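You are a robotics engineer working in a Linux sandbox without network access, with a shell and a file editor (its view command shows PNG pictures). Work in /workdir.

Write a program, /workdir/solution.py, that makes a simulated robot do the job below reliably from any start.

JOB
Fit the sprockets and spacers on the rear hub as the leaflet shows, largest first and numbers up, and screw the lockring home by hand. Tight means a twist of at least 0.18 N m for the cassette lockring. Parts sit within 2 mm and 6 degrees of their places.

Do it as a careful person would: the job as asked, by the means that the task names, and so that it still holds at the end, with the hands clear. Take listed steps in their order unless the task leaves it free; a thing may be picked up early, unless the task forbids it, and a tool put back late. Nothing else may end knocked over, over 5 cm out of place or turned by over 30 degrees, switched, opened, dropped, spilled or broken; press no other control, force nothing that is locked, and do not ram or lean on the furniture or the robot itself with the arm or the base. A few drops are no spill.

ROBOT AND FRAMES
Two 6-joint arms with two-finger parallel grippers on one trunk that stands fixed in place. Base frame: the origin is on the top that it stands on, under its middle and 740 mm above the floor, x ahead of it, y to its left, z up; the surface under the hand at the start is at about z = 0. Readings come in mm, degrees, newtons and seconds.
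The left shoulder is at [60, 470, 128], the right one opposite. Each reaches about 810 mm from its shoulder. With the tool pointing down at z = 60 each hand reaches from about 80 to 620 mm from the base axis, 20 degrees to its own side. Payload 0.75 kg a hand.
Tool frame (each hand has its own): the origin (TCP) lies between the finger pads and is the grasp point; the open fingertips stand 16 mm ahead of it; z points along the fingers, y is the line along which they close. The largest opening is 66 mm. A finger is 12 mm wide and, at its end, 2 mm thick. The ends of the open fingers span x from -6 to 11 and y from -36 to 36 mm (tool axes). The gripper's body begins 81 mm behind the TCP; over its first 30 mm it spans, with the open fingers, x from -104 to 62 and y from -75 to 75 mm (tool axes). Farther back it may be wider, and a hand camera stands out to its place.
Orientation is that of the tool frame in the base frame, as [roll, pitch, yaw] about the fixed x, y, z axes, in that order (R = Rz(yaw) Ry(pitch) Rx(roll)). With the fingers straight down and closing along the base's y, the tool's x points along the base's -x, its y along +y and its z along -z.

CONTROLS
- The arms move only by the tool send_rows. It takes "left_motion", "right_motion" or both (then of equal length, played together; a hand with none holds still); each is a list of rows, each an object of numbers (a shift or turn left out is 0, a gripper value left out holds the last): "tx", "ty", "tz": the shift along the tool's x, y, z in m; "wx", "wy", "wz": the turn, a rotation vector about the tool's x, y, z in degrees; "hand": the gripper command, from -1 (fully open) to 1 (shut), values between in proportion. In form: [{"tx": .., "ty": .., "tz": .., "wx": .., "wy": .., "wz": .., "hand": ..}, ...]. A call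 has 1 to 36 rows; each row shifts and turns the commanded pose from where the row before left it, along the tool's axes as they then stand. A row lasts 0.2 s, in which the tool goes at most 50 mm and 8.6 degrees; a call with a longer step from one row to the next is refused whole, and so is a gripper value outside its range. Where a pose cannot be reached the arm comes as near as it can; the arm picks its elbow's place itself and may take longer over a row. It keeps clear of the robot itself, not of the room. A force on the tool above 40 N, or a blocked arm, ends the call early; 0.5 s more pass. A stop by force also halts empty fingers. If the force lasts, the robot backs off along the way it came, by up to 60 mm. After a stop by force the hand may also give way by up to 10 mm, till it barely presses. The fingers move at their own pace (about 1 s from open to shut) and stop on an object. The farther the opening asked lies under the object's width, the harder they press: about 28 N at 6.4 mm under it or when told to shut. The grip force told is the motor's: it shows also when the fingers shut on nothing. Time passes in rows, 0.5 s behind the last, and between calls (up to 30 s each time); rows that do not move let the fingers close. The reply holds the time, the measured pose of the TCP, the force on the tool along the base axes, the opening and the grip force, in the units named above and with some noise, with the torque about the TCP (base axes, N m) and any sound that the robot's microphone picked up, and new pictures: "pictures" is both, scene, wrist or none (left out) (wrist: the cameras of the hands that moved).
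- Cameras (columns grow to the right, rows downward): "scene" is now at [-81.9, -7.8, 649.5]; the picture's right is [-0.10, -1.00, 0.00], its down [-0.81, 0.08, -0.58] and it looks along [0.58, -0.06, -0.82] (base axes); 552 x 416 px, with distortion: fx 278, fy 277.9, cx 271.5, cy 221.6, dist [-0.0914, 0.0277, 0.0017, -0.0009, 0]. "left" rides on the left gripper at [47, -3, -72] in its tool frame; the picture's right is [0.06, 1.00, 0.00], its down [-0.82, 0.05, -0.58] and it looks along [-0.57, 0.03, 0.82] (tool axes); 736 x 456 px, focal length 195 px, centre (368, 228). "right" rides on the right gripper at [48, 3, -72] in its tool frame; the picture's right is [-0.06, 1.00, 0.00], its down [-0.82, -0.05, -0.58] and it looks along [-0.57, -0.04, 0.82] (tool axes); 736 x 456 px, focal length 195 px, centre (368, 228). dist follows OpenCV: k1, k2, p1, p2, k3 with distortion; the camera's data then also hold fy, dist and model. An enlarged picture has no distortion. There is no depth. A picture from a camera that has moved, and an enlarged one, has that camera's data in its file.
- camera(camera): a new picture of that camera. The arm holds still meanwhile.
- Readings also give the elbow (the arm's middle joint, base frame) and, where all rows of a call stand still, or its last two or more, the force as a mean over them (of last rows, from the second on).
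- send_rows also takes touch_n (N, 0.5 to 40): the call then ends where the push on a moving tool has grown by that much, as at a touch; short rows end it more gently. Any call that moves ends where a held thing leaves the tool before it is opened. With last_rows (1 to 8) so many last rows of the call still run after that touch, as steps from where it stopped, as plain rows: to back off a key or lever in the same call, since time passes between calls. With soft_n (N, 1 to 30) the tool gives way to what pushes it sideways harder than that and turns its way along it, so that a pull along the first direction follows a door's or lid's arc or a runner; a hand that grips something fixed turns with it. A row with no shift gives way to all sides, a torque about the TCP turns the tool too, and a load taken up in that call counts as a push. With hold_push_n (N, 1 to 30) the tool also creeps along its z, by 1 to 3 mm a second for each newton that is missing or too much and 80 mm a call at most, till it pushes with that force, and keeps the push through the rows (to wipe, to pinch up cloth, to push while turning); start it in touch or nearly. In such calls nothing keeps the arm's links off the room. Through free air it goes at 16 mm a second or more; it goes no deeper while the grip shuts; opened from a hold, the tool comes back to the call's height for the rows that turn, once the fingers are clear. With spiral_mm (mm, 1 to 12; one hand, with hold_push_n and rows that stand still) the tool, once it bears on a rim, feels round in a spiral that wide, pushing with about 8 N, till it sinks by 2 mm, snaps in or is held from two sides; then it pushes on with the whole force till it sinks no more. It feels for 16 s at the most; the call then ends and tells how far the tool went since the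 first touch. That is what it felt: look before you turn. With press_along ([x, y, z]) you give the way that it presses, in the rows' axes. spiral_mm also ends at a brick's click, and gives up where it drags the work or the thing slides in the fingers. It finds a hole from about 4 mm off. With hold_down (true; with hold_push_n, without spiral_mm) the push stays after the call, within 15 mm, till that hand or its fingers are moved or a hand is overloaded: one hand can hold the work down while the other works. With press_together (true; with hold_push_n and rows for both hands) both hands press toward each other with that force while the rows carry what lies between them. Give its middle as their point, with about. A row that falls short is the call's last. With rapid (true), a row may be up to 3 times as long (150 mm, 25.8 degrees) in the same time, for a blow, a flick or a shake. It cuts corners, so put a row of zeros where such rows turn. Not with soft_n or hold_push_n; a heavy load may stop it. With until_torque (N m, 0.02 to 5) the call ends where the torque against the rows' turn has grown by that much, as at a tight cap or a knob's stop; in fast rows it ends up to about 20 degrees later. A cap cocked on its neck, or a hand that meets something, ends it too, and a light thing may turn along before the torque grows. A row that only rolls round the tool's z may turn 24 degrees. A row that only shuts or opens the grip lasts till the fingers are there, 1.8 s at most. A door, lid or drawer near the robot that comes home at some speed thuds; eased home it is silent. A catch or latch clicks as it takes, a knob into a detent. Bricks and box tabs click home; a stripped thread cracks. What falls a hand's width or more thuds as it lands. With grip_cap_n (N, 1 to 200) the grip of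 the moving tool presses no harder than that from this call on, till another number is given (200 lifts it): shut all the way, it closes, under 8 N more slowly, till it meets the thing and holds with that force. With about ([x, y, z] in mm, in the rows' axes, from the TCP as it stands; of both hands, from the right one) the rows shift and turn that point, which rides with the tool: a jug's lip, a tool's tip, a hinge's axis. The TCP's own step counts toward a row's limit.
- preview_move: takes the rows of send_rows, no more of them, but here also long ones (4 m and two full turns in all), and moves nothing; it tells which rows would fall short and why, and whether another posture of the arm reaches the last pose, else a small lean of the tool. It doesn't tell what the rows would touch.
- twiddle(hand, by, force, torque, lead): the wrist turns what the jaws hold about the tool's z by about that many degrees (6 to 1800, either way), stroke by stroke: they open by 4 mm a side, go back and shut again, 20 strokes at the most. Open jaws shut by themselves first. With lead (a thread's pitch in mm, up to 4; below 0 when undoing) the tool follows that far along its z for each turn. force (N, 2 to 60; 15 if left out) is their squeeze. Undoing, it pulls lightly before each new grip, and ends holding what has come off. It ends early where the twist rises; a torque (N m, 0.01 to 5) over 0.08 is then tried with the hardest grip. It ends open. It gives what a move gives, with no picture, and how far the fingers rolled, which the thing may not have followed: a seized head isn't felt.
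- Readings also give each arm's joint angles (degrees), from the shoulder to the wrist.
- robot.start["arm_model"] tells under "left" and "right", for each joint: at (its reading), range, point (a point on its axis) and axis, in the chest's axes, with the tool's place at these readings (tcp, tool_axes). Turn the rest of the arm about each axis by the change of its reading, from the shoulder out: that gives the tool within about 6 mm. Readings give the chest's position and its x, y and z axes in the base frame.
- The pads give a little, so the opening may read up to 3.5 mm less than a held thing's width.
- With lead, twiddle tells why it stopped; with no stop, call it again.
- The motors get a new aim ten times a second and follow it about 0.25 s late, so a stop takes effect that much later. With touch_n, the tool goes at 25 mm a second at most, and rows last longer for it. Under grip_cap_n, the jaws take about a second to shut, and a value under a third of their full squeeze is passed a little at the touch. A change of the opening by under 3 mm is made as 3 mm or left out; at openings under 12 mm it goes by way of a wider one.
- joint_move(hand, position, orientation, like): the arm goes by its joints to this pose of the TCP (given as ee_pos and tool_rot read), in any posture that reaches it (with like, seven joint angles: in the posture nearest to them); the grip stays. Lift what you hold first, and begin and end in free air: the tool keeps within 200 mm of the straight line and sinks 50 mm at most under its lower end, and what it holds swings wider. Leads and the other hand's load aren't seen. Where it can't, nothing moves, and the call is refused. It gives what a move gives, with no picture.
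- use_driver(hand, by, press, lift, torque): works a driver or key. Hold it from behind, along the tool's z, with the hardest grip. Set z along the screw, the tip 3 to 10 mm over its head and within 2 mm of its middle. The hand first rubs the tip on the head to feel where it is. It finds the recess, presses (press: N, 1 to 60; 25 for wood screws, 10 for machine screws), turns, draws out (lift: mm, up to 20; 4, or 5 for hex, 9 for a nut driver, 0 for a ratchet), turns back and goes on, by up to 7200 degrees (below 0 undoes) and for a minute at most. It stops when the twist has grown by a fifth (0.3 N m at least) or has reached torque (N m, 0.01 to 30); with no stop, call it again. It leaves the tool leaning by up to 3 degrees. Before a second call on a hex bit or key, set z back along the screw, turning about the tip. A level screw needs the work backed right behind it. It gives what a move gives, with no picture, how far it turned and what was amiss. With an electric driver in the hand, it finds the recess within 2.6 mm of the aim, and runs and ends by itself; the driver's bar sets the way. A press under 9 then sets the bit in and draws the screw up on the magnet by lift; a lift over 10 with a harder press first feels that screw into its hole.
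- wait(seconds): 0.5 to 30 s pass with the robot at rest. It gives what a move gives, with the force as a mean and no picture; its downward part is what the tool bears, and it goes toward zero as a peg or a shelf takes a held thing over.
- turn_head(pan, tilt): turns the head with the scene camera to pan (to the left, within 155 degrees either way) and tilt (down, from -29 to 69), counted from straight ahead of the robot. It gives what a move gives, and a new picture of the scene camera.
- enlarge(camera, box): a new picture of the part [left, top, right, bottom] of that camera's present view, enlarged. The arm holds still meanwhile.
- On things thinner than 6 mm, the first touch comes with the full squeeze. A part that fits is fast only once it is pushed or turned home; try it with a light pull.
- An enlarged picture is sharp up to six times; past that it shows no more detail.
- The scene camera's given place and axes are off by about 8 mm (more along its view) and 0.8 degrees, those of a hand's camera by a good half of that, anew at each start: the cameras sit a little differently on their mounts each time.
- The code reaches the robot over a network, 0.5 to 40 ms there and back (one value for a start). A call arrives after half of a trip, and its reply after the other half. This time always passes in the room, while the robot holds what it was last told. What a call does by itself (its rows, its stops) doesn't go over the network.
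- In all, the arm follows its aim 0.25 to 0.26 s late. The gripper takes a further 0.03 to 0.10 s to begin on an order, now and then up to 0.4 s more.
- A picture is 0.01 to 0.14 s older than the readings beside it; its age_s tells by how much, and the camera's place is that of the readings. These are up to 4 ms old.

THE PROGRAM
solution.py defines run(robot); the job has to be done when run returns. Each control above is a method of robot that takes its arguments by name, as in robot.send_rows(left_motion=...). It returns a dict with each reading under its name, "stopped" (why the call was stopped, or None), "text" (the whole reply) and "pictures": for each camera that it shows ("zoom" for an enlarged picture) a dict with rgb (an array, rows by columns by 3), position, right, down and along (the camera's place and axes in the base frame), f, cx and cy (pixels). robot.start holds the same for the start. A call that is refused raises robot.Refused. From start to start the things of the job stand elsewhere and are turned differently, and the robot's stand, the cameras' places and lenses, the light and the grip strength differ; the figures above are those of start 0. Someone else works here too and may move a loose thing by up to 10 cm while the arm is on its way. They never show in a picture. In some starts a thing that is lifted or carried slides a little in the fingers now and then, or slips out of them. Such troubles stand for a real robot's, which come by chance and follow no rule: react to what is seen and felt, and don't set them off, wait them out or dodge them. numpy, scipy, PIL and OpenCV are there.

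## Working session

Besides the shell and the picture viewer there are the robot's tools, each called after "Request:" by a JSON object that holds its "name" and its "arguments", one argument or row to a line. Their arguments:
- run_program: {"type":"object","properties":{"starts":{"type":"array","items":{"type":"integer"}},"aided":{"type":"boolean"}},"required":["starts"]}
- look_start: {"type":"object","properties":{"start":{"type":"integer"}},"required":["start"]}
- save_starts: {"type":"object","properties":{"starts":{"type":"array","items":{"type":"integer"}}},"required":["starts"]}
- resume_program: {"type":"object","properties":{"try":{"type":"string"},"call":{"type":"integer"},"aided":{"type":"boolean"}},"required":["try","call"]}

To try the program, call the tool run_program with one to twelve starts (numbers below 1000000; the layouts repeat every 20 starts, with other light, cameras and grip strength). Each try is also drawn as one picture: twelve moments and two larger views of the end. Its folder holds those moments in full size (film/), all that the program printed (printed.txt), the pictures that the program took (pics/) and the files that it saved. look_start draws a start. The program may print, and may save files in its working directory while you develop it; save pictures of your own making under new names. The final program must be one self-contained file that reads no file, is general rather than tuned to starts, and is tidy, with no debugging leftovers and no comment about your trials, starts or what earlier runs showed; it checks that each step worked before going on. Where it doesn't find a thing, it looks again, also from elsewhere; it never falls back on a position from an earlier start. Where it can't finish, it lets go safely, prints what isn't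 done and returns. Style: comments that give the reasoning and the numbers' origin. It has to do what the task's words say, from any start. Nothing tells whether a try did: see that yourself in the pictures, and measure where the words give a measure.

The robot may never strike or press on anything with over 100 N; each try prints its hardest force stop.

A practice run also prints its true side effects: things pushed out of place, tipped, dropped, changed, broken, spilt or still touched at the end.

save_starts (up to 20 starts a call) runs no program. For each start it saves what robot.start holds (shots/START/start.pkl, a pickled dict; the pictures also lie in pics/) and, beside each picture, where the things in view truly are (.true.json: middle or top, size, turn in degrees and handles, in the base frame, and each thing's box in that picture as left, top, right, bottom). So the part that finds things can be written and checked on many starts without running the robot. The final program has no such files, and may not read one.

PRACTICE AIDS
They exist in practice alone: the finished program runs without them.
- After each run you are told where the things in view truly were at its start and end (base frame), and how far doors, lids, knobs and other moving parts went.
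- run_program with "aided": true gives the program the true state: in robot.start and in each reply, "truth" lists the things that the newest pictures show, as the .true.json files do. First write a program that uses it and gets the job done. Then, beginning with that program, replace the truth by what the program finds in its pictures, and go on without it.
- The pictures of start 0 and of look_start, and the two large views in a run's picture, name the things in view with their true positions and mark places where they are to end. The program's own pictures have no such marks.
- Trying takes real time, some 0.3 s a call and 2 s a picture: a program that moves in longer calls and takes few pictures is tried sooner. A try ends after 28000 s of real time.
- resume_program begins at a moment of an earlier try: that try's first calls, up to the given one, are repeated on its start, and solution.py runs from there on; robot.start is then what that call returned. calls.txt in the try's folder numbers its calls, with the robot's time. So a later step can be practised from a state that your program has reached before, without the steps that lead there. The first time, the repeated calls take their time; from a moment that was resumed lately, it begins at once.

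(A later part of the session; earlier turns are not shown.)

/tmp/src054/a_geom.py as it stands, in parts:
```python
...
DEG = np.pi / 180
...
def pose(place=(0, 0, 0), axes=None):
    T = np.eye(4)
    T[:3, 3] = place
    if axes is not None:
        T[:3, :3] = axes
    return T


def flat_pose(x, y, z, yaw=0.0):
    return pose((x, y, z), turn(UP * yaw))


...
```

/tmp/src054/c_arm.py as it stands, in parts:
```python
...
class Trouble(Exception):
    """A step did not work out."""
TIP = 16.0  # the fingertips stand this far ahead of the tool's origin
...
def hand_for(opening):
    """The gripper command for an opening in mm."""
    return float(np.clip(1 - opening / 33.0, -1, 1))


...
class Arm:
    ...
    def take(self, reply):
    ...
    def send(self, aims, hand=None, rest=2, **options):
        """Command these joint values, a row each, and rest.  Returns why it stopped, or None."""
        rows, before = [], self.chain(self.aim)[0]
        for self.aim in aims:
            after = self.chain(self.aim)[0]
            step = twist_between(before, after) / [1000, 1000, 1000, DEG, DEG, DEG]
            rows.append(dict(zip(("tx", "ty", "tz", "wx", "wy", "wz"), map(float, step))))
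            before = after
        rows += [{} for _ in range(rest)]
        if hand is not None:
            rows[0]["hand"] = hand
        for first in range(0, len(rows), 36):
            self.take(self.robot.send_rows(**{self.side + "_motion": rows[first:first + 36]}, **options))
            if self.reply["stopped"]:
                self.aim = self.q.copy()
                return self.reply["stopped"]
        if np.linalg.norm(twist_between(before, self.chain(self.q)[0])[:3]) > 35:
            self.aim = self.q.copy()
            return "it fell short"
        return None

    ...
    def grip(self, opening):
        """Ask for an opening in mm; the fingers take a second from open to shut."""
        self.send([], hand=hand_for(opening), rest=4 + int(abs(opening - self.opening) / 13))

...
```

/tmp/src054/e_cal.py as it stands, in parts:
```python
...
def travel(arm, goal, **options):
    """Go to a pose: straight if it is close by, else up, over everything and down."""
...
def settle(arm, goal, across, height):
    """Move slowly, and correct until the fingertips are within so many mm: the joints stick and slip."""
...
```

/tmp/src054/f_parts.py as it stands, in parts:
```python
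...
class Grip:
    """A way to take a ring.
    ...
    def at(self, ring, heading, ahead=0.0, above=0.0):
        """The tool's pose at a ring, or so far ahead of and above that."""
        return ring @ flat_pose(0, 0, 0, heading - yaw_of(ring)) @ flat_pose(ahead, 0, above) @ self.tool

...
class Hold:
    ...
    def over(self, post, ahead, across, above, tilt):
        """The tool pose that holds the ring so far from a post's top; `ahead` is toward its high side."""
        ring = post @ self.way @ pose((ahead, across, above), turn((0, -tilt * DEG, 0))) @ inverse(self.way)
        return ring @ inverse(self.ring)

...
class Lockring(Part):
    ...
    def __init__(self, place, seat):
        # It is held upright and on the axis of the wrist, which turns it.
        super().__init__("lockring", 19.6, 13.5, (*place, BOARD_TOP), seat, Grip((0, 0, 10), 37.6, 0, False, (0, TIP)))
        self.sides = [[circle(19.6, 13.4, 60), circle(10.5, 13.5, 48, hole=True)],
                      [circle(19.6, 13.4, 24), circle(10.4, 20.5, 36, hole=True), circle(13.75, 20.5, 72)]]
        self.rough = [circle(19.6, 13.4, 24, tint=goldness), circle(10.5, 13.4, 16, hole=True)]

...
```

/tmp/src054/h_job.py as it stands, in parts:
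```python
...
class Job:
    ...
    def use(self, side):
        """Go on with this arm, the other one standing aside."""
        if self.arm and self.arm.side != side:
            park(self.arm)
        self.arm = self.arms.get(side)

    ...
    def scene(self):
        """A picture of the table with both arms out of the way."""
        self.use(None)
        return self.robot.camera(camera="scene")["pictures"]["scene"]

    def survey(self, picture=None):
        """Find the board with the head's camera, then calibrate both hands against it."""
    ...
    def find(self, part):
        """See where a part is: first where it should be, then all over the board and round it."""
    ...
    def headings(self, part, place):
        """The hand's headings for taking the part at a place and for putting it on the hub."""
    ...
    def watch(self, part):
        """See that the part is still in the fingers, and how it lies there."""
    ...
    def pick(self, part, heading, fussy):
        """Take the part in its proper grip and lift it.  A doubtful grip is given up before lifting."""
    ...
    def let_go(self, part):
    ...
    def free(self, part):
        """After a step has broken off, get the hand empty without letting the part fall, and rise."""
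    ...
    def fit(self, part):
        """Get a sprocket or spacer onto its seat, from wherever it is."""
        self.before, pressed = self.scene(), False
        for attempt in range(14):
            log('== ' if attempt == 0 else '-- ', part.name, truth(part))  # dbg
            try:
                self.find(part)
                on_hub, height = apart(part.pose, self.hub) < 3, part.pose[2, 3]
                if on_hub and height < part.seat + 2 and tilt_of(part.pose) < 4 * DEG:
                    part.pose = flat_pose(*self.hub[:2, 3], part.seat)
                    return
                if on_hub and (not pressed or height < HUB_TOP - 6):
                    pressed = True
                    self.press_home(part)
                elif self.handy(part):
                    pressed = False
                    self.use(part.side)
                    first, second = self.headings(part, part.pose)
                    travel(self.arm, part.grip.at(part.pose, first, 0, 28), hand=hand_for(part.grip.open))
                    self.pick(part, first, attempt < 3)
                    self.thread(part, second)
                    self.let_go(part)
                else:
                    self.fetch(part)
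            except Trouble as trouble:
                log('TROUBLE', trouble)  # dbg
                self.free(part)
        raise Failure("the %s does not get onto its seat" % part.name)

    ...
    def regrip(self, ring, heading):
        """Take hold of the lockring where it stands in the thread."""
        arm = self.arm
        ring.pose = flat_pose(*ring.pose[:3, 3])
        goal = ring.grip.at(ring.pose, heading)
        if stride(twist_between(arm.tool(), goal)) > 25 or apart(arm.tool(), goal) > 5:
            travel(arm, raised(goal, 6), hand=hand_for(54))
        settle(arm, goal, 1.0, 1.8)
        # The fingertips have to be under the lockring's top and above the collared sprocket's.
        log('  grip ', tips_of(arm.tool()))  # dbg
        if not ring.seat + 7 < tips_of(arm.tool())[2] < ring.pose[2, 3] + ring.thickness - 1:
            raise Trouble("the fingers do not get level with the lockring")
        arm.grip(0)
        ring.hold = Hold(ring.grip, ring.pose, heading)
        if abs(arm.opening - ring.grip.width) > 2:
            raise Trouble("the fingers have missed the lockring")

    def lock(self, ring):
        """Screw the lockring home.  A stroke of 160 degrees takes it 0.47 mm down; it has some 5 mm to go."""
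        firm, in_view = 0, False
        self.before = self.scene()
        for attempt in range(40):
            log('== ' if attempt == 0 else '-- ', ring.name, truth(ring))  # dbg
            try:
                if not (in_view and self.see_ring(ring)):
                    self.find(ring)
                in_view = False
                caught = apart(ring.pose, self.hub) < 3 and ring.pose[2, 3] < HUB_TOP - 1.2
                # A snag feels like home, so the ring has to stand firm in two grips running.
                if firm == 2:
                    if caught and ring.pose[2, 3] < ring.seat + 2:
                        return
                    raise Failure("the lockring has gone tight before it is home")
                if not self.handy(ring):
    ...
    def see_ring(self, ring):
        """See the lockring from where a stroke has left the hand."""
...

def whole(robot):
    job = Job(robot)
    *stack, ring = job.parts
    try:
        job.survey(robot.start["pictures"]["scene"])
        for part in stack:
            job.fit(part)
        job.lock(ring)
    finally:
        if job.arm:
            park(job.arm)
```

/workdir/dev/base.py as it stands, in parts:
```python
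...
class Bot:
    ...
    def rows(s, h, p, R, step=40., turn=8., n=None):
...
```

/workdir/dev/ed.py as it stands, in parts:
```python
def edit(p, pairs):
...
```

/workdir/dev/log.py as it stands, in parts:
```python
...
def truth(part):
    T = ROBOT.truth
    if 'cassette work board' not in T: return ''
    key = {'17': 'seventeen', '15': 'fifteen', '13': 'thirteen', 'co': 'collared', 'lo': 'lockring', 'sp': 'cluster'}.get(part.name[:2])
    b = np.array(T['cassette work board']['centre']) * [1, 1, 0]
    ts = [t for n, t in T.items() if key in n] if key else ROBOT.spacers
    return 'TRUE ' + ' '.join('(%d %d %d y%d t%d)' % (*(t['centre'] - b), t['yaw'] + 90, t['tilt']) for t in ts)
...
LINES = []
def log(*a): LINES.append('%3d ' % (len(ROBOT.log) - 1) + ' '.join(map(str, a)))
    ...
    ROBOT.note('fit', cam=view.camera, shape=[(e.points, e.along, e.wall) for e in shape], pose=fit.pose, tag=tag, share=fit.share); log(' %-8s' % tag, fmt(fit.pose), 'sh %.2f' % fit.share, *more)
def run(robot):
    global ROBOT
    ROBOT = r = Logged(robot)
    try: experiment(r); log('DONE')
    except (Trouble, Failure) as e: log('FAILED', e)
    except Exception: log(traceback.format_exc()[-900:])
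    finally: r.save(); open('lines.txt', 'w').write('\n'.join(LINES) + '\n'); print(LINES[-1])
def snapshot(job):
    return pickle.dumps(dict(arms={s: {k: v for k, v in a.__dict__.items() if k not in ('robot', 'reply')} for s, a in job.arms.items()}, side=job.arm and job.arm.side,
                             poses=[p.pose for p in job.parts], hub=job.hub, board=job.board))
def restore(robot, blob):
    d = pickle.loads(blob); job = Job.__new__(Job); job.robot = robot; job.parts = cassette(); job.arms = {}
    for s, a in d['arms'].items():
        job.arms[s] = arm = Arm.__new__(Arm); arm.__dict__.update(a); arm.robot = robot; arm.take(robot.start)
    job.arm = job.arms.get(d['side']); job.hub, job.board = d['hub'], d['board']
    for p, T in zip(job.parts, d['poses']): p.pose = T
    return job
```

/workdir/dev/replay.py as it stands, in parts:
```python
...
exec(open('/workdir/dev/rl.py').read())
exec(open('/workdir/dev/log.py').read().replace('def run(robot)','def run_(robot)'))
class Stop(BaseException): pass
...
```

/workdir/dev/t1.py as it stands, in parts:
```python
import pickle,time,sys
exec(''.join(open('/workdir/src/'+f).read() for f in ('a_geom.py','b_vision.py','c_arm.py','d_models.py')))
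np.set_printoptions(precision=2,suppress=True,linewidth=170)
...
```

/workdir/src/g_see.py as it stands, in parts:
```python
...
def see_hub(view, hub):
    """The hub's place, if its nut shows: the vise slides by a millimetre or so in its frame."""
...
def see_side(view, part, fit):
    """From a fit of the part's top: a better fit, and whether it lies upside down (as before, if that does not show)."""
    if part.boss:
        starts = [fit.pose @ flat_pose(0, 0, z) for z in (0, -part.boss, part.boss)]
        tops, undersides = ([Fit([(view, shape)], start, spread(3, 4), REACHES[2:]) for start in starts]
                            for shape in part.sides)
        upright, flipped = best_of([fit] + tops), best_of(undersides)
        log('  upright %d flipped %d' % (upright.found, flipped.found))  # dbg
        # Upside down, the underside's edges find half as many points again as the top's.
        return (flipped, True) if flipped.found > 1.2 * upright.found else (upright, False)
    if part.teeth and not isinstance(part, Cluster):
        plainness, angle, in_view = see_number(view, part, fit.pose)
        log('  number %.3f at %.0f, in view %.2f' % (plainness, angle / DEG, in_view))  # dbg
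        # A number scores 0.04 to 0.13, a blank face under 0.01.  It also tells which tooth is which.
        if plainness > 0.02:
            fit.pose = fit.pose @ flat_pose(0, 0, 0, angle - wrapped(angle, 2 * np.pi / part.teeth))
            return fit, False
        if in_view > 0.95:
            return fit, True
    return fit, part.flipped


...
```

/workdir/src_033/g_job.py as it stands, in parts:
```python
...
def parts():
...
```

```bash
cd /workdir && cat > /tmp/e9.py <<'EOF'
exec(open('/workdir/dev/ed.py').read())
edit('g_see.py', [
("""        # A number scores 0.04 to 0.13, a blank face under 0.01.  It also tells which tooth is which.
        if plainness > 0.02:
""", """        # A number scores 0.04 to 0.13 and a blank face under 0.01, or 0.04 with a finger and its shadow on it.
        if plainness > (0.02 if in_view > 0.95 else 0.05):
"""),
("whether it lies upside down (as before, if that does not show).\"\"\"", "whether it lies upside down (as before, if that does not show).\n\n    A number also tells which tooth is which.\n    \"\"\""),
])
edit('f_parts.py', [("Grip((0, 0, 10), 37.6, 0, False, (0, TIP))", "Grip((0, 0, 9.5), 37.6, 0, False, (0, TIP))")])
edit('c_arm.py', [
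("""            self.take(self.robot.send_rows(**{self.side + "_motion": rows[first:first + 36]}, **options))
""", """            try:
                self.take(self.robot.send_rows(**{self.side + "_motion": rows[first:first + 36]}, **options))
            except self.robot.Refused as refusal:
                self.aim = self.q.copy()
                raise Trouble("a move of the %s arm was refused: %s" % (self.side, refusal))
"""),
])
edit('h_job.py', [
("        settle(arm, goal, 1.0, 1.8)\n", "        settle(arm, goal, 1.0, 1.4)\n"),
("        # The fingertips have to be under the lockring's top and above the collared sprocket's.\n",
 "        # The fingertips have to be above the collared sprocket's top, and well under the lockring's.\n"),
("ring.pose[2, 3] + ring.thickness - 1:", "ring.pose[2, 3] + ring.thickness - 2.4:"),
("""        self.before, pressed = self.scene(), False
""", """        self.before, pressed = None, False
"""),
("""            try:
                self.find(part)
""", """            try:
                self.before = self.before or self.scene()
                self.find(part)
"""),
("""        firm, in_view = 0, False
        self.before = self.scene()
""", """        self.before, firm, in_view = None, 0, False
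"""),
("""                if not (in_view and self.see_ring(ring)):
""", """                self.before = self.before or self.scene()
                if not (in_view and self.see_ring(ring)):
"""),
("for attempt in range(40):", "for attempt in range(50):"),
])
s=open('/workdir/src/h_job.py').read()
s=s[:s.index('def whole(robot):')]+'''def run(robot):
    job = Job(robot)
    todo = list(job.parts)
    try:
        job.survey(robot.start["pictures"]["scene"])
        while todo:
            (job.lock if isinstance(todo[0], Lockring) else job.fit)(todo[0])
            todo.pop(0)
    except (Failure, Trouble, robot.Refused) as reason:
        print("Not finished: %s.  Still to be fitted: %s." % (reason, ", ".join(part.name for part in todo)))
        log('FAILED', reason); LINES.append('FAILED %s' % reason)  # dbg
    try:
        if todo and todo[0].hold:
            job.free(todo[0])
        job.use(None)
    except (Failure, Trouble) as reason:
        print("The hand is not clear of the work: %s." % reason)
'''
open('/workdir/src/h_job.py','w').write(s)
s=open('/workdir/dev/log.py').read()
if 'whole = run' not in s: s=s.replace('def run(robot):','whole = run\ndef run(robot):'); open('/workdir/dev/log.py','w').write(s)
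EOF
python3 /tmp/e9.py; cat dev/none.py
cat > dev/x25.py <<'EOF'
def experiment(robot):
    job = Job(robot); job.survey(robot.start["pictures"]["scene"])
    rng = np.random.default_rng(int(abs(robot.start['left_ee_pos'][0]) * 1000))
    for part in job.parts:
        log('## ', part.name)
        try:
            job.find(part)
            first, second = job.headings(part, part.pose)
            travel(job.arm, part.grip.at(part.pose, first, 0, 28), hand=hand_for(part.grip.open))
            job.pick(part, first, False)
            arm, hold = job.arm, part.hold
            post = part.post(job.hub[:3, 3], second - hold.bearing) @ flat_pose(0, 0, 0, rng.normal() * 5 * DEG)
            if isinstance(part, Lockring): post = flat_pose(*job.hub[:3, 3], second - hold.bearing)
            travel(arm, hold.over(post, 0, 0, 20, 0))
            job.hub = see_hub(job.watch(part), job.hub)
            off = rng.normal(size=2) * (0.7 if part is job.parts[0] else 1.5)
            settle(arm, hold.over(post, *off, 3, 0), 0.6, 2)
            job.let_go(part); log('RELEASED', off)
        except Trouble as t:
            log('TROUBLE', t, truth(part)); job.free(part)
        (job.lock if isinstance(part, Lockring) else job.fit)(part)
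    job.use(None)
EOF
./build.sh x25
```

```text
def experiment(robot): whole(robot)
```

Request:
{"name": "run_program", "arguments": {
  "starts": [4,12,15],
  "aided": true
}}

```text
start 4: the program ran to its end; ended at 1485 s after 765 calls; force stops 0; side effects: none; picture: runs/055_start4/film.png
truly, at the start (base frame, mm): sprocket cluster middle [285.0, 195.0, 54.0], turned -90.0 degrees; spacer ring middle [160.0, 245.0, 50.0], turned -90.0 degrees; seventeen-tooth sprocket middle [300.0, -195.0, 49.0], turned -90.0 degrees; spacer ring middle [160.0, 177.0, 50.0], turned -90.0 degrees; fifteen-tooth sprocket middle [175.0, -95.0, 49.0], turned -90.0 degrees; spacer ring middle [160.0, 109.0, 50.0], turned -90.0 degrees; thirteen-tooth sprocket middle [295.0, -90.0, 49.0], turned -90.0 degrees; collared sprocket middle [175.0, -190.0, 51.0], turned -90.0 degrees; cassette lockring middle [158.0, 20.0, 37.0], turned -90.0 degrees; rear hub middle [270.0, 20.0, 92.0], turned -90.0 degrees; cassette work board middle [240.0, 20.0, 26.0], turned -90.0 degrees; cassette leaflet middle [517.0, 79.0, 133.0], turned -85.0 degrees
truly, at the end (base frame, mm): sprocket cluster middle [270.0, 22.0, 128.0], turned -89.0 degrees; spacer ring middle [270.0, 21.0, 145.0], turned -34.0 degrees; seventeen-tooth sprocket middle [270.0, 22.0, 138.0], turned -89.0 degrees; spacer ring middle [270.0, 21.0, 140.0], turned -134.0 degrees; fifteen-tooth sprocket middle [270.0, 21.0, 143.0], turned -89.0 degrees; spacer ring middle [270.0, 21.0, 135.0], turned -107.0 degrees; thirteen-tooth sprocket middle [271.0, 21.0, 148.0], turned -90.0 degrees; collared sprocket middle [270.0, 22.0, 155.0], turned -85.0 degrees; cassette lockring middle [158.0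, 20.0, 37.0], turned -90.0 degrees; rear hub middle [270.0, 21.0, 92.0], turned -90.0 degrees; cassette work board middle [240.0, 20.0, 26.0], turned -90.0 degrees; cassette leaflet middle [517.0, 79.0, 133.0], turned -85.0 degrees; abrasives box middle [560.0, 505.0, 35.0], turned -86.0 degrees
765 FAILED the collared sprocket is not found

start 12: the program ran to its end; ended at 342 s after 151 calls; force stops 0; side effects: none; picture: runs/055_start12/film.png
truly, at the start (base frame, mm): sprocket cluster middle [335.0, 245.0, 54.0], turned -90.0 degrees; spacer ring middle [210.0, 295.0, 50.0], turned -90.0 degrees; seventeen-tooth sprocket middle [350.0, -145.0, 49.0], turned -90.0 degrees; spacer ring middle [210.0, 227.0, 50.0], turned -90.0 degrees; fifteen-tooth sprocket middle [225.0, -45.0, 49.0], turned -90.0 degrees; spacer ring middle [210.0, 159.0, 50.0], turned -90.0 degrees; thirteen-tooth sprocket middle [345.0, -40.0, 49.0], turned -90.0 degrees; collared sprocket middle [225.0, -140.0, 51.0], turned -90.0 degrees; cassette lockring middle [208.0, 70.0, 37.0], turned -90.0 degrees; rear hub middle [320.0, 70.0, 92.0], turned -90.0 degrees; cassette work board middle [290.0, 70.0, 26.0], turned -90.0 degrees; cassette leaflet middle [582.0, 173.0, 133.0], turned -85.0 degrees
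truly, at the end (base frame, mm): sprocket cluster middle [314.0, 77.0, 153.0], turned -102.0 degrees; spacer ring middle [210.0, 295.0, 50.0], turned -90.0 degrees; seventeen-tooth sprocket middle [350.0, -145.0, 49.0], turned -90.0 degrees; spacer ring middle [210.0, 227.0, 50.0], turned -90.0 degrees; fifteen-tooth sprocket middle [225.0, -45.0, 49.0], turned -90.0 degrees; spacer ring middle [210.0, 159.0, 50.0], turned -90.0 degrees; thirteen-tooth sprocket middle [345.0, -40.0, 49.0], turned -90.0 degrees; collared sprocket middle [225.0, -140.0, 51.0], turned -90.0 degrees; cassette lockring middle [208.0, 70.0, 37.0], turned -90.0 degrees; rear hub middle [320.0, 70.0, 92.0], turned -90.0 degrees; cassette work board middle [290.0, 70.0, 26.0], turned -90.0 degrees; cassette leaflet middle [582.0, 173.0, 133.0], turned -85.0 degrees
truly, parts that move: garage door second panel turns from -150 (shut) to 150 (open) degrees: -0 at the start, -0 to -0 on the way, -0 at the end
151 FAILED the sprocket cluster is not found

start 15: the program ran to its end; ended at 1579 s after 836 calls; force stops 0; side effects: none; picture: runs/055_start15/film.png
truly, at the start (base frame, mm): sprocket cluster middle [385.0, 195.0, 54.0], turned -90.0 degrees; spacer ring middle [260.0, 245.0, 50.0], turned -90.0 degrees; seventeen-tooth sprocket middle [400.0, -195.0, 49.0], turned -90.0 degrees; spacer ring middle [260.0, 177.0, 50.0], turned -90.0 degrees; fifteen-tooth sprocket middle [275.0, -95.0, 49.0], turned -90.0 degrees; spacer ring middle [260.0, 109.0, 50.0], turned -90.0 degrees; thirteen-tooth sprocket middle [395.0, -90.0, 49.0], turned -90.0 degrees; collared sprocket middle [275.0, -190.0, 51.0], turned -90.0 degrees; cassette lockring middle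 [258.0, 20.0, 37.0], turned -90.0 degrees; rear hub middle [370.0, 20.0, 92.0], turned -90.0 degrees; cassette work board middle [340.0, 20.0, 26.0], turned -90.0 degrees; cassette leaflet middle [658.0, -58.0, 133.0], turned -92.0 degrees
truly, at the end (base frame, mm): sprocket cluster middle [370.0, 21.0, 128.0], turned -90.0 degrees; seventeen-tooth sprocket middle [370.0, 21.0, 138.0], turned -90.0 degrees; spacer ring middle [484.0, 99.0, 17.0], turned 11.0 degrees; fifteen-tooth sprocket middle [370.0, 21.0, 140.0], turned -90.0 degrees; spacer ring middle [370.0, 21.0, 135.0], turned -56.0 degrees; thirteen-tooth sprocket middle [370.0, 21.0, 144.0], turned -91.0 degrees; collared sprocket middle [370.0, 21.0, 148.0], turned -91.0 degrees; cassette lockring middle [370.0, 21.0, 155.0], turned -11.0 degrees; rear hub middle [370.0, 21.0, 92.0], turned -91.0 degrees; cassette work board middle [340.0, 20.0, 26.0], turned -90.0 degrees
836 DONE
```

```bash
cd /workdir; for d in runs/055*; do echo $d; grep "^ *[0-9]* == \|^ *[0-9]* -- \|TROUBLE\|FAILED\|free:\|Error\|pressed home\|stray grip\|RELEASED\|cocked\| on \[" $d/lines.txt | grep -v "\-\-  lockring" | cut -c1-150 | head -70; done
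```

```text
runs/055_start12
 52 RELEASED [0.5  0.56]
 52 ==  sprocket cluster TRUE (24 7 153 y-12 t44)
151 FAILED the sprocket cluster is not found
runs/055_start15
 52 RELEASED [-0.82 -0.38]
 52 ==  sprocket cluster TRUE (29 -1 157 y-2 t13)
 64   pressed home [ 31.28   1.39 166.08] [ 6.5 -9.6  7.6]
 65 --  sprocket cluster TRUE (31 -2 157 y-4 t15)
 69   stray grip left [-3.09 -29.90 25.14 | 0.0 147.0 0.0] heading 300 merit -0.8 True
 72 TROUBLE the sprocket cluster is not where it seemed to be
 72 --  sprocket cluster TRUE (31 -2 157 y-4 t15)
 75   stray grip left [-3.09 -29.90 25.14 | 0.0 147.0 0.0] heading 300 merit -0.8 True
 95 --  sprocket cluster TRUE (45 174 54 y1 t0)
118   on [0.55 -0.06 -5.72 | -0.1 0.4 0.3]
120 --  sprocket cluster TRUE (29 0 128 y0 t0)
143 RELEASED [-0.42 -1.17]
143 ==  first spacer TRUE (-80 225 50 y0 t0) (-80 157 50 y0 t0) (29 -2 149 y-12 t27)
152   pressed home [ 28.71   0.37 146.01] [ 4.1 -6.6  2.2]
153 --  first spacer TRUE (-80 225 50 y0 t0) (-80 157 50 y0 t0) (30 -3 149 y-12 t33)
156   stray grip right [-3.09 18.83 16.94 | 0.0 147.0 0.0] heading 330 merit 0.7 True
173 --  first spacer TRUE (-80 225 50 y0 t0) (-80 157 50 y0 t0) (-82 90 50 y44 t0)
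196   on [0.05 -0.14 -6.59 | 1.6 -1.2 0.0]
198 --  first spacer TRUE (-80 225 50 y0 t0) (-80 157 50 y0 t0) (30 0 135 y33 t0)
229 TROUBLE the 17-tooth sprocket sticks in the fingers TRUE (35 -1 184 y2 t2)
243 ==  17-tooth sprocket TRUE (63 -214 51 y5 t8)
268   on [0.13 0.21 -5.62 | 0.3 0.8 0.5]
272 --  17-tooth sprocket TRUE (30 1 138 y1 t0)
301 RELEASED [0.03 2.25]
301 ==  second spacer TRUE (-80 225 50 y0 t0) (31 4 150 y-18 t28) (31 1 135 y35 t0)
327 RELEASED [ 0.8  -0.95]
327 ==  15-tooth sprocket TRUE (30 0 157 y3 t8)
332 TROUBLE the right arm finds no posture
333 --  15-tooth sprocket TRUE (30 0 157 y3 t8)
370 TROUBLE the 15-tooth sprocket does not go on
382 --  15-tooth sprocket TRUE (-64 -114 49 y0 t0)
409 TROUBLE the 15-tooth sprocket does not go on
421 --  15-tooth sprocket TRUE (-64 -114 49 y0 t0)
444   on [0.24 0.30 -6.93 | -0.1 -3.7 0.8]
446 --  15-tooth sprocket TRUE (31 2 140 y1 t0)
469 RELEASED [-1.89  0.08]
469 ==  third spacer TRUE (30 2 150 y-16 t22) (142 79 17 y102 t128) (31 1 135 y35 t0)
482   pressed home [ 32.48   2.15 145.81] [  9.2 -11.3   3.8]
483 --  third spacer TRUE (30 2 150 y-15 t22) (142 79 17 y102 t128) (31 1 135 y35 t0)
487   stray grip left [2.78 -18.83 15.41 | 0.0 177.0 0.0] heading 60 merit 0.4 True
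509 --  third spacer TRUE (-81 224 50 y-79 t0) (142 79 17 y102 t128) (31 1 135 y35 t0)
531   on [-0.09 -0.46 -6.77 | 1.8 -2.5 0.1]
533 --  third spacer TRUE (31 1 142 y-89 t0) (142 79 17 y102 t128) (31 1 135 y35 t0)
554 RELEASED [-1.06  1.54]
554 ==  13-tooth sprocket TRUE (28 5 152 y0 t22)
559   stray grip right [-8.62 -21.87 13.34 | 0.0 147.0 180.0] heading 90 merit 0.8 True
578 --  13-tooth sprocket TRUE (55 -110 49 y0 t0)
605   on [-0.08 -0.12 -4.54 | -0.9 -3.5 0.5]
607 --  13-tooth sprocket TRUE (31 1 145 y0 t0)
629 RELEASED [-0.2  0. ]
629 ==  collared sprocket TRUE (31 1 148 y0 t0)
658 TROUBLE the left arm cannot reach that far TRUE (31 1 158 y75 t0)
659 ==  lockring TRUE (31 1 158 y75 t0)
704 TROUBLE the fingers do not get level with the lockring
729 TROUBLE the fingers do not get level with the lockring
788 TROUBLE the fingers have missed the lockring
789   free: the left arm cannot reach that far
runs/055_start4
 61 RELEASED [-0.51  0.34]
 61 ==  sprocket cluster TRUE (27 1 157 y3 t14)
 71   pressed home [ 30.82   2.66 156.47] [ 0.2 -1.1 -0.9]
 72 --  sprocket cluster TRUE (30 0 128 y-1 t0)
 99 RELEASED [-0.48 -1.11]
 99 ==  first spacer TRUE (-80 225 50 y0 t0) (-80 157 50 y0 t0) (30 0 150 y-17 t10)
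109   pressed home [ 28.59   2.32 141.26] [ 2.6 -4.6 -0.3]
110 --  first spacer TRUE (-80 225 50 y0 t0) (-80 157 50 y0 t0) (30 0 135 y-19 t0)
138 RELEASED [ 2.63 -0.76]
138 ==  17-tooth sprocket TRUE (32 1 153 y-3 t8)
155   pressed home [ 30.78  -3.84 155.38] [ -4.9 -11.3   6. ]
156 --  17-tooth sprocket TRUE (31 -2 152 y-8 t21)
160   stray grip right [-6.33 -25.88 14.74 | 0.0 162.0 180.0] heading 285 merit 1.1 True
173 TROUBLE the fingers are not holding the 17-tooth sprocket
175 --  17-tooth sprocket TRUE (31 -2 152 y-8 t21)
178   stray grip right [-6.33 -25.88 14.74 | 0.0 162.0 180.0] heading 285 merit 1.1 True
190 TROUBLE the fingers are not holding the 17-tooth sprocket
192 --  17-tooth sprocket TRUE (31 -1 152 y-8 t20)
195   stray grip right [-6.33 -25.88 14.74 | 0.0 162.0 180.0] heading 285 merit 1.1 True
204 TROUBLE the right arm was stopped: stopped in row 3 (right hand): the held thing left the tool; the commanded pose is now the measured one
206 --  17-tooth sprocket TRUE (31 -1 152 y-8 t21)
209   stray grip right [-6.33 -25.88 14.74 | 0.0 162.0 180.0] heading 285 merit 1.1 True
218 TROUBLE the fingers are not holding the 17-tooth sprocket
220 --  17-tooth sprocket TRUE (31 -1 152 y-8 t19)
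223   stray grip right [-6.33 -25.88 14.74 | 0.0 162.0 180.0] heading 285 merit 1.2 True
234 TROUBLE the right arm was stopped: stopped in row 4 (right hand): the held thing left the tool; the commanded pose is now the measured one
236 --  17-tooth sprocket TRUE (31 -1 153 y-8 t18)
239   stray grip right [-6.33 -25.88 14.74 | 0.0 162.0 180.0] heading 285 merit 1.2 True
250 TROUBLE the right arm was stopped: stopped in row 5 (right hand): the held thing left the tool; the commanded pose is now the measured one
252 --  17-tooth sprocket TRUE (31 -3 151 y-14 t28)
255   stray grip right [-3.09 -25.88 16.94 | 0.0 147.0 0.0] heading 270 merit 1.0 True
259 TROUBLE the 17-tooth sprocket is not where it seemed to be
259 --  17-tooth sprocket TRUE (31 -3 151 y-14 t28)
263   stray grip right [-6.33 -25.88 14.74 | 0.0 162.0 180.0] heading 285 merit 1.2 True
270 TROUBLE the right arm was stopped: stopped in row 4 (right hand): the held thing left the tool; the commanded pose is now the measured one
272 --  17-tooth sprocket TRUE (31 -9 151 y-27 t27)
275   stray grip right [-8.62 25.88 13.34 | 0.0 147.0 180.0] heading 285 merit 1.0 True
293 --  17-tooth sprocket TRUE (60 -215 49 y0 t0)
318   on [0.12 0.23 -6.65 | -0.0 1.7 0.8]
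322 --  17-tooth sprocket TRUE (30 0 138 y1 t0)
351 RELEASED [ 1.08 -1.64]
351 ==  second spacer TRUE (-80 225 50 y0 t0) (31 -2 150 y-32 t28) (30 0 135 y-16 t0)
361   pressed home [ 32.73   0.72 146.22] [ 3.8 -6.9  0.8]
362 --  second spacer TRUE (-80 225 50 y0 t0) (32 -2 150 y-32 t27) (30 0 135 y-16 t0)
387 RELEASED [ 1.16 -1.53]
387 ==  15-tooth sprocket TRUE (31 0 156 y-1 t20)
399   pressed home [ 29.78   0.42 158.95] [ -3.9 -10.9   4.7]
400 --  15-tooth sprocket TRUE (29 1 157 y1 t8)
437 TROUBLE the 15-tooth sprocket does not go on
450 --  15-tooth sprocket TRUE (-64 -114 49 y0 t0)
472   on [-0.18 0.59 -6.57 | -0.2 1.5 0.1]
474 --  15-tooth sprocket TRUE (30 1 143 y0 t0)
499 RELEASED [ 2.75 -4.57]
499 ==  third spacer TRUE (33 -5 152 y-20 t20) (30 1 140 y-43 t0) (30 1 135 y-17 t0)
505   stray grip left [-0.05 -18.83 15.58 | 0.0 162.0 0.0] heading 255 merit 1.2 True
529 --  third spacer TRUE (-81 225 50 y77 t0) (30 1 140 y-43 t0) (30 1 135 y-17 t0)
553   on [0.14 0.30 -4.76 | -1.0 -0.8 0.0]
555 --  third spacer TRUE (31 1 145 y56 t0) (30 1 140 y-43 t0) (30 1 135 y-17 t0)
576 RELEASED [ 3.4  -1.36]
576 ==  13-tooth sprocket TRUE (34 2 152 y-6 t16)
581   stray grip right [-6.33 -21.87 14.74 | 0.0 162.0 180.0] heading 0 merit 1.2 True
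610 --  13-tooth sprocket TRUE (56 -110 49 y0 t0)
631   on [0.17 0.20 -3.29 | 0.2 1.4 0.0]
633 --  13-tooth sprocket TRUE (31 1 148 y0 t0)
655 RELEASED [1.97 0.11]
655 ==  collared sprocket TRUE (32 3 154 y6 t10)
666   pressed home [ 33.73  -1.61 158.47] [-4.2 -8.3  2.3]
667 --  collared sprocket TRUE (30 2 155 y5 t1)
765 FAILED the collared sprocket is not foundgrep: warning: stray \ before -
grep: warning: stray \ before -
grep: warning: stray \ before -
```

```bash
cd /workdir && ls -la . src dev && wc -l src/*.py && cat build.sh
```

```text
.:
total 148
drwxr-xr-x  11 agent agent  4096 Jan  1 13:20 .
drwxr-xr-x  22 root  root   4096 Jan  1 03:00 ..
drwxr-xr-x   2 agent agent  4096 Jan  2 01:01 __pycache__
-rwxr-xr-x   1 agent agent   214 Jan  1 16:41 build.sh
drwxr-xr-x   2 agent agent  4096 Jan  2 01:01 dev
drwxr-xr-x   2 agent agent  4096 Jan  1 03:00 pics
drwxr-xr-x 123 agent agent  4096 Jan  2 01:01 runs
drwxr-xr-x  22 agent agent  4096 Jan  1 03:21 shots
-rw-r--r--   1 agent agent 99349 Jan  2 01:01 solution.py
drwxr-xr-x   2 agent agent  4096 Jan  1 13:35 src
drwxr-xr-x   2 agent agent  4096 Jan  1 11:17 src_028
drwxr-xr-x   2 agent agent  4096 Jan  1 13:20 src_033
drwxr-xr-x   3 agent agent  4096 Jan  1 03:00 start0

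dev:
total 304
drwxr-xr-x  2 agent agent 4096 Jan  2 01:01 .
drwxr-xr-x 11 agent agent 4096 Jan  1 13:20 ..
-rw-r--r--  1 agent agent  582 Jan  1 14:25 att.py
-rw-r--r--  1 agent agent 6634 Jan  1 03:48 ba.py
-rw-r--r--  1 agent agent 2349 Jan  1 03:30 base.py
-rw-r--r--  1 agent agent 2758 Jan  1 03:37 base2.py
-rw-r--r--  1 agent agent  849 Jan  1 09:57 bias.py
-rw-r--r--  1 agent agent 3252 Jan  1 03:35 board0.py
-rw-r--r--  1 agent agent 3678 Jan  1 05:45 common.py
-rw-r--r--  1 agent agent 3326 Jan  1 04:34 dims.py
-rw-r--r--  1 agent agent  851 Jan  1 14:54 dump.py
-rw-r--r--  1 agent agent 1377 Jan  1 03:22 e1.py
-rw-r--r--  1 agent agent 1798 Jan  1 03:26 e2.py
-rw-r--r--  1 agent agent 3079 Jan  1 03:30 e3.py
-rw-r--r--  1 agent agent 3445 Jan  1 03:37 e4.py
-rw-r--r--  1 agent agent 1792 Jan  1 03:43 e5.py
-rw-r--r--  1 agent agent  269 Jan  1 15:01 ed.py
-rw-r--r--  1 agent agent 1216 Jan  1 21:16 faces.py
-rw-r--r--  1 agent agent 3733 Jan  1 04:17 finger.py
-rw-r--r--  1 agent agent 2602 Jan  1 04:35 finger2.py
-rw-r--r--  1 agent agent 2614 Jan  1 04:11 fitarm.py
-rw-r--r--  1 agent agent  963 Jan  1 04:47 hubprof.py
-rw-r--r--  1 agent agent  710 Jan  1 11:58 inhand.py
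-rw-r--r--  1 agent agent 1692 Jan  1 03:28 kin.py
-rw-r--r--  1 agent agent 3113 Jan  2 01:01 log.py
-rw-r--r--  1 agent agent 1774 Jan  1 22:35 marks.py
-rw-r--r--  1 agent agent  541 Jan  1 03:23 mont.py
-rw-r--r--  1 agent agent   36 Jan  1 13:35 none.py
-rw-r--r--  1 agent agent 1113 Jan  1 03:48 par.json
-rw-r--r--  1 agent agent  737 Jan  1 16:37 plot.py
-rw-r--r--  1 agent agent 1187 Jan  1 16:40 replay.py
-rw-r--r--  1 agent agent  771 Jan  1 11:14 res.py
-rw-r--r--  1 agent agent 1343 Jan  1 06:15 rl.py
-rw-r--r--  1 agent agent 1347 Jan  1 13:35 rl_old.py
-rw-r--r--  1 agent agent  706 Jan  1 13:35 show.py
-rw-r--r--  1 agent agent  825 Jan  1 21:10 slides.py
-rw-r--r--  1 agent agent  708 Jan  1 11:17 stat.py
-rw-r--r--  1 agent agent 2005 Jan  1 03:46 stations.py
-rw-r--r--  1 agent agent  671 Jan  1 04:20 t1.py
-rw-r--r--  1 agent agent  819 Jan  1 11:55 t17.py
-rw-r--r--  1 agent agent  875 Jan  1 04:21 t2.py
-rw-r--r--  1 agent agent  999 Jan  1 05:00 t3.py
-rw-r--r--  1 agent agent  702 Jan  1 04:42 t4.py
-rw-r--r--  1 agent agent 2814 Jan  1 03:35 vis.py
-rw-r--r--  1 agent agent 1275 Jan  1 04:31 x1.py
-rw-r--r--  1 agent agent 5615 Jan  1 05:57 x10.py
-rw-r--r--  1 agent agent 6126 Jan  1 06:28 x11.py
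-rw-r--r--  1 agent agent  591 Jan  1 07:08 x12.py
-rw-r--r--  1 agent agent  185 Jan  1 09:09 x13.py
-rw-r--r--  1 agent agent 4381 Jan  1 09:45 x14.py
-rw-r--r--  1 agent agent 3377 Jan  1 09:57 x15.py
-rw-r--r--  1 agent agent 2909 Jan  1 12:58 x16.py
-rw-r--r--  1 agent agent 1522 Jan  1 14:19 x17.py
-rw-r--r--  1 agent agent  740 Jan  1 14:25 x18.py
-rw-r--r--  1 agent agent 2051 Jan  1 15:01 x19.py
-rw-r--r--  1 agent agent 1670 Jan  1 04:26 x2.py
-rw-r--r--  1 agent agent 1566 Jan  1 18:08 x20.py
-rw-r--r--  1 agent agent  171 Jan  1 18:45 x21.py
-rw-r--r--  1 agent agent 1891 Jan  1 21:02 x22.py
-rw-r--r--  1 agent agent  732 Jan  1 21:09 x23.py
-rw-r--r--  1 agent agent 1447 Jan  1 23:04 x24.py
-rw-r--r--  1 agent agent 1194 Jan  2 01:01 x25.py
-rw-r--r--  1 agent agent  392 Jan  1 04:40 x3.py
-rw-r--r--  1 agent agent 2151 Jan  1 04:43 x4.py
-rw-r--r--  1 agent agent 1377 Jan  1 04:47 x5.py
-rw-r--r--  1 agent agent 1641 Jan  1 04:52 x6.py
-rw-r--r--  1 agent agent 5040 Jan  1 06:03 x7.py
-rw-r--r--  1 agent agent 5320 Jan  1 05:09 x8.py
-rw-r--r--  1 agent agent 5571 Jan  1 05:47 x9.py

src:
total 120
drwxr-xr-x  2 agent agent  4096 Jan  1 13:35 .
drwxr-xr-x 11 agent agent  4096 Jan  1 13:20 ..
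-rw-r--r--  1 agent agent  1858 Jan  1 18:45 a_geom.py
-rw-r--r--  1 agent agent  9450 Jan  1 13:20 b_vision.py
-rw-r--r--  1 agent agent 14048 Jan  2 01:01 c_arm.py
-rw-r--r--  1 agent agent  5189 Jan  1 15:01 d_models.py
-rw-r--r--  1 agent agent  5621 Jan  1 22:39 e_cal.py
-rw-r--r--  1 agent agent 10805 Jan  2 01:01 f_parts.py
-rw-r--r--  1 agent agent  9752 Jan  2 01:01 g_see.py
-rw-r--r--  1 agent agent 38319 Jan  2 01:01 h_job.py
   83 src/a_geom.py
  206 src/b_vision.py
  300 src/c_arm.py
   99 src/d_models.py
  128 src/e_cal.py
  204 src/f_parts.py
  186 src/g_see.py
  745 src/h_job.py
 1951 total
#!/bin/bash
# build.sh xN [state file]
cd /workdir; cat src/[a-z]_*.py dev/log.py dev/$1.py > solution.py
if [ -n "$2" ]; then echo "STATE = '$(base64 -w0 $2)'" >> solution.py; fi
python3 -m py_compile solution.py
```

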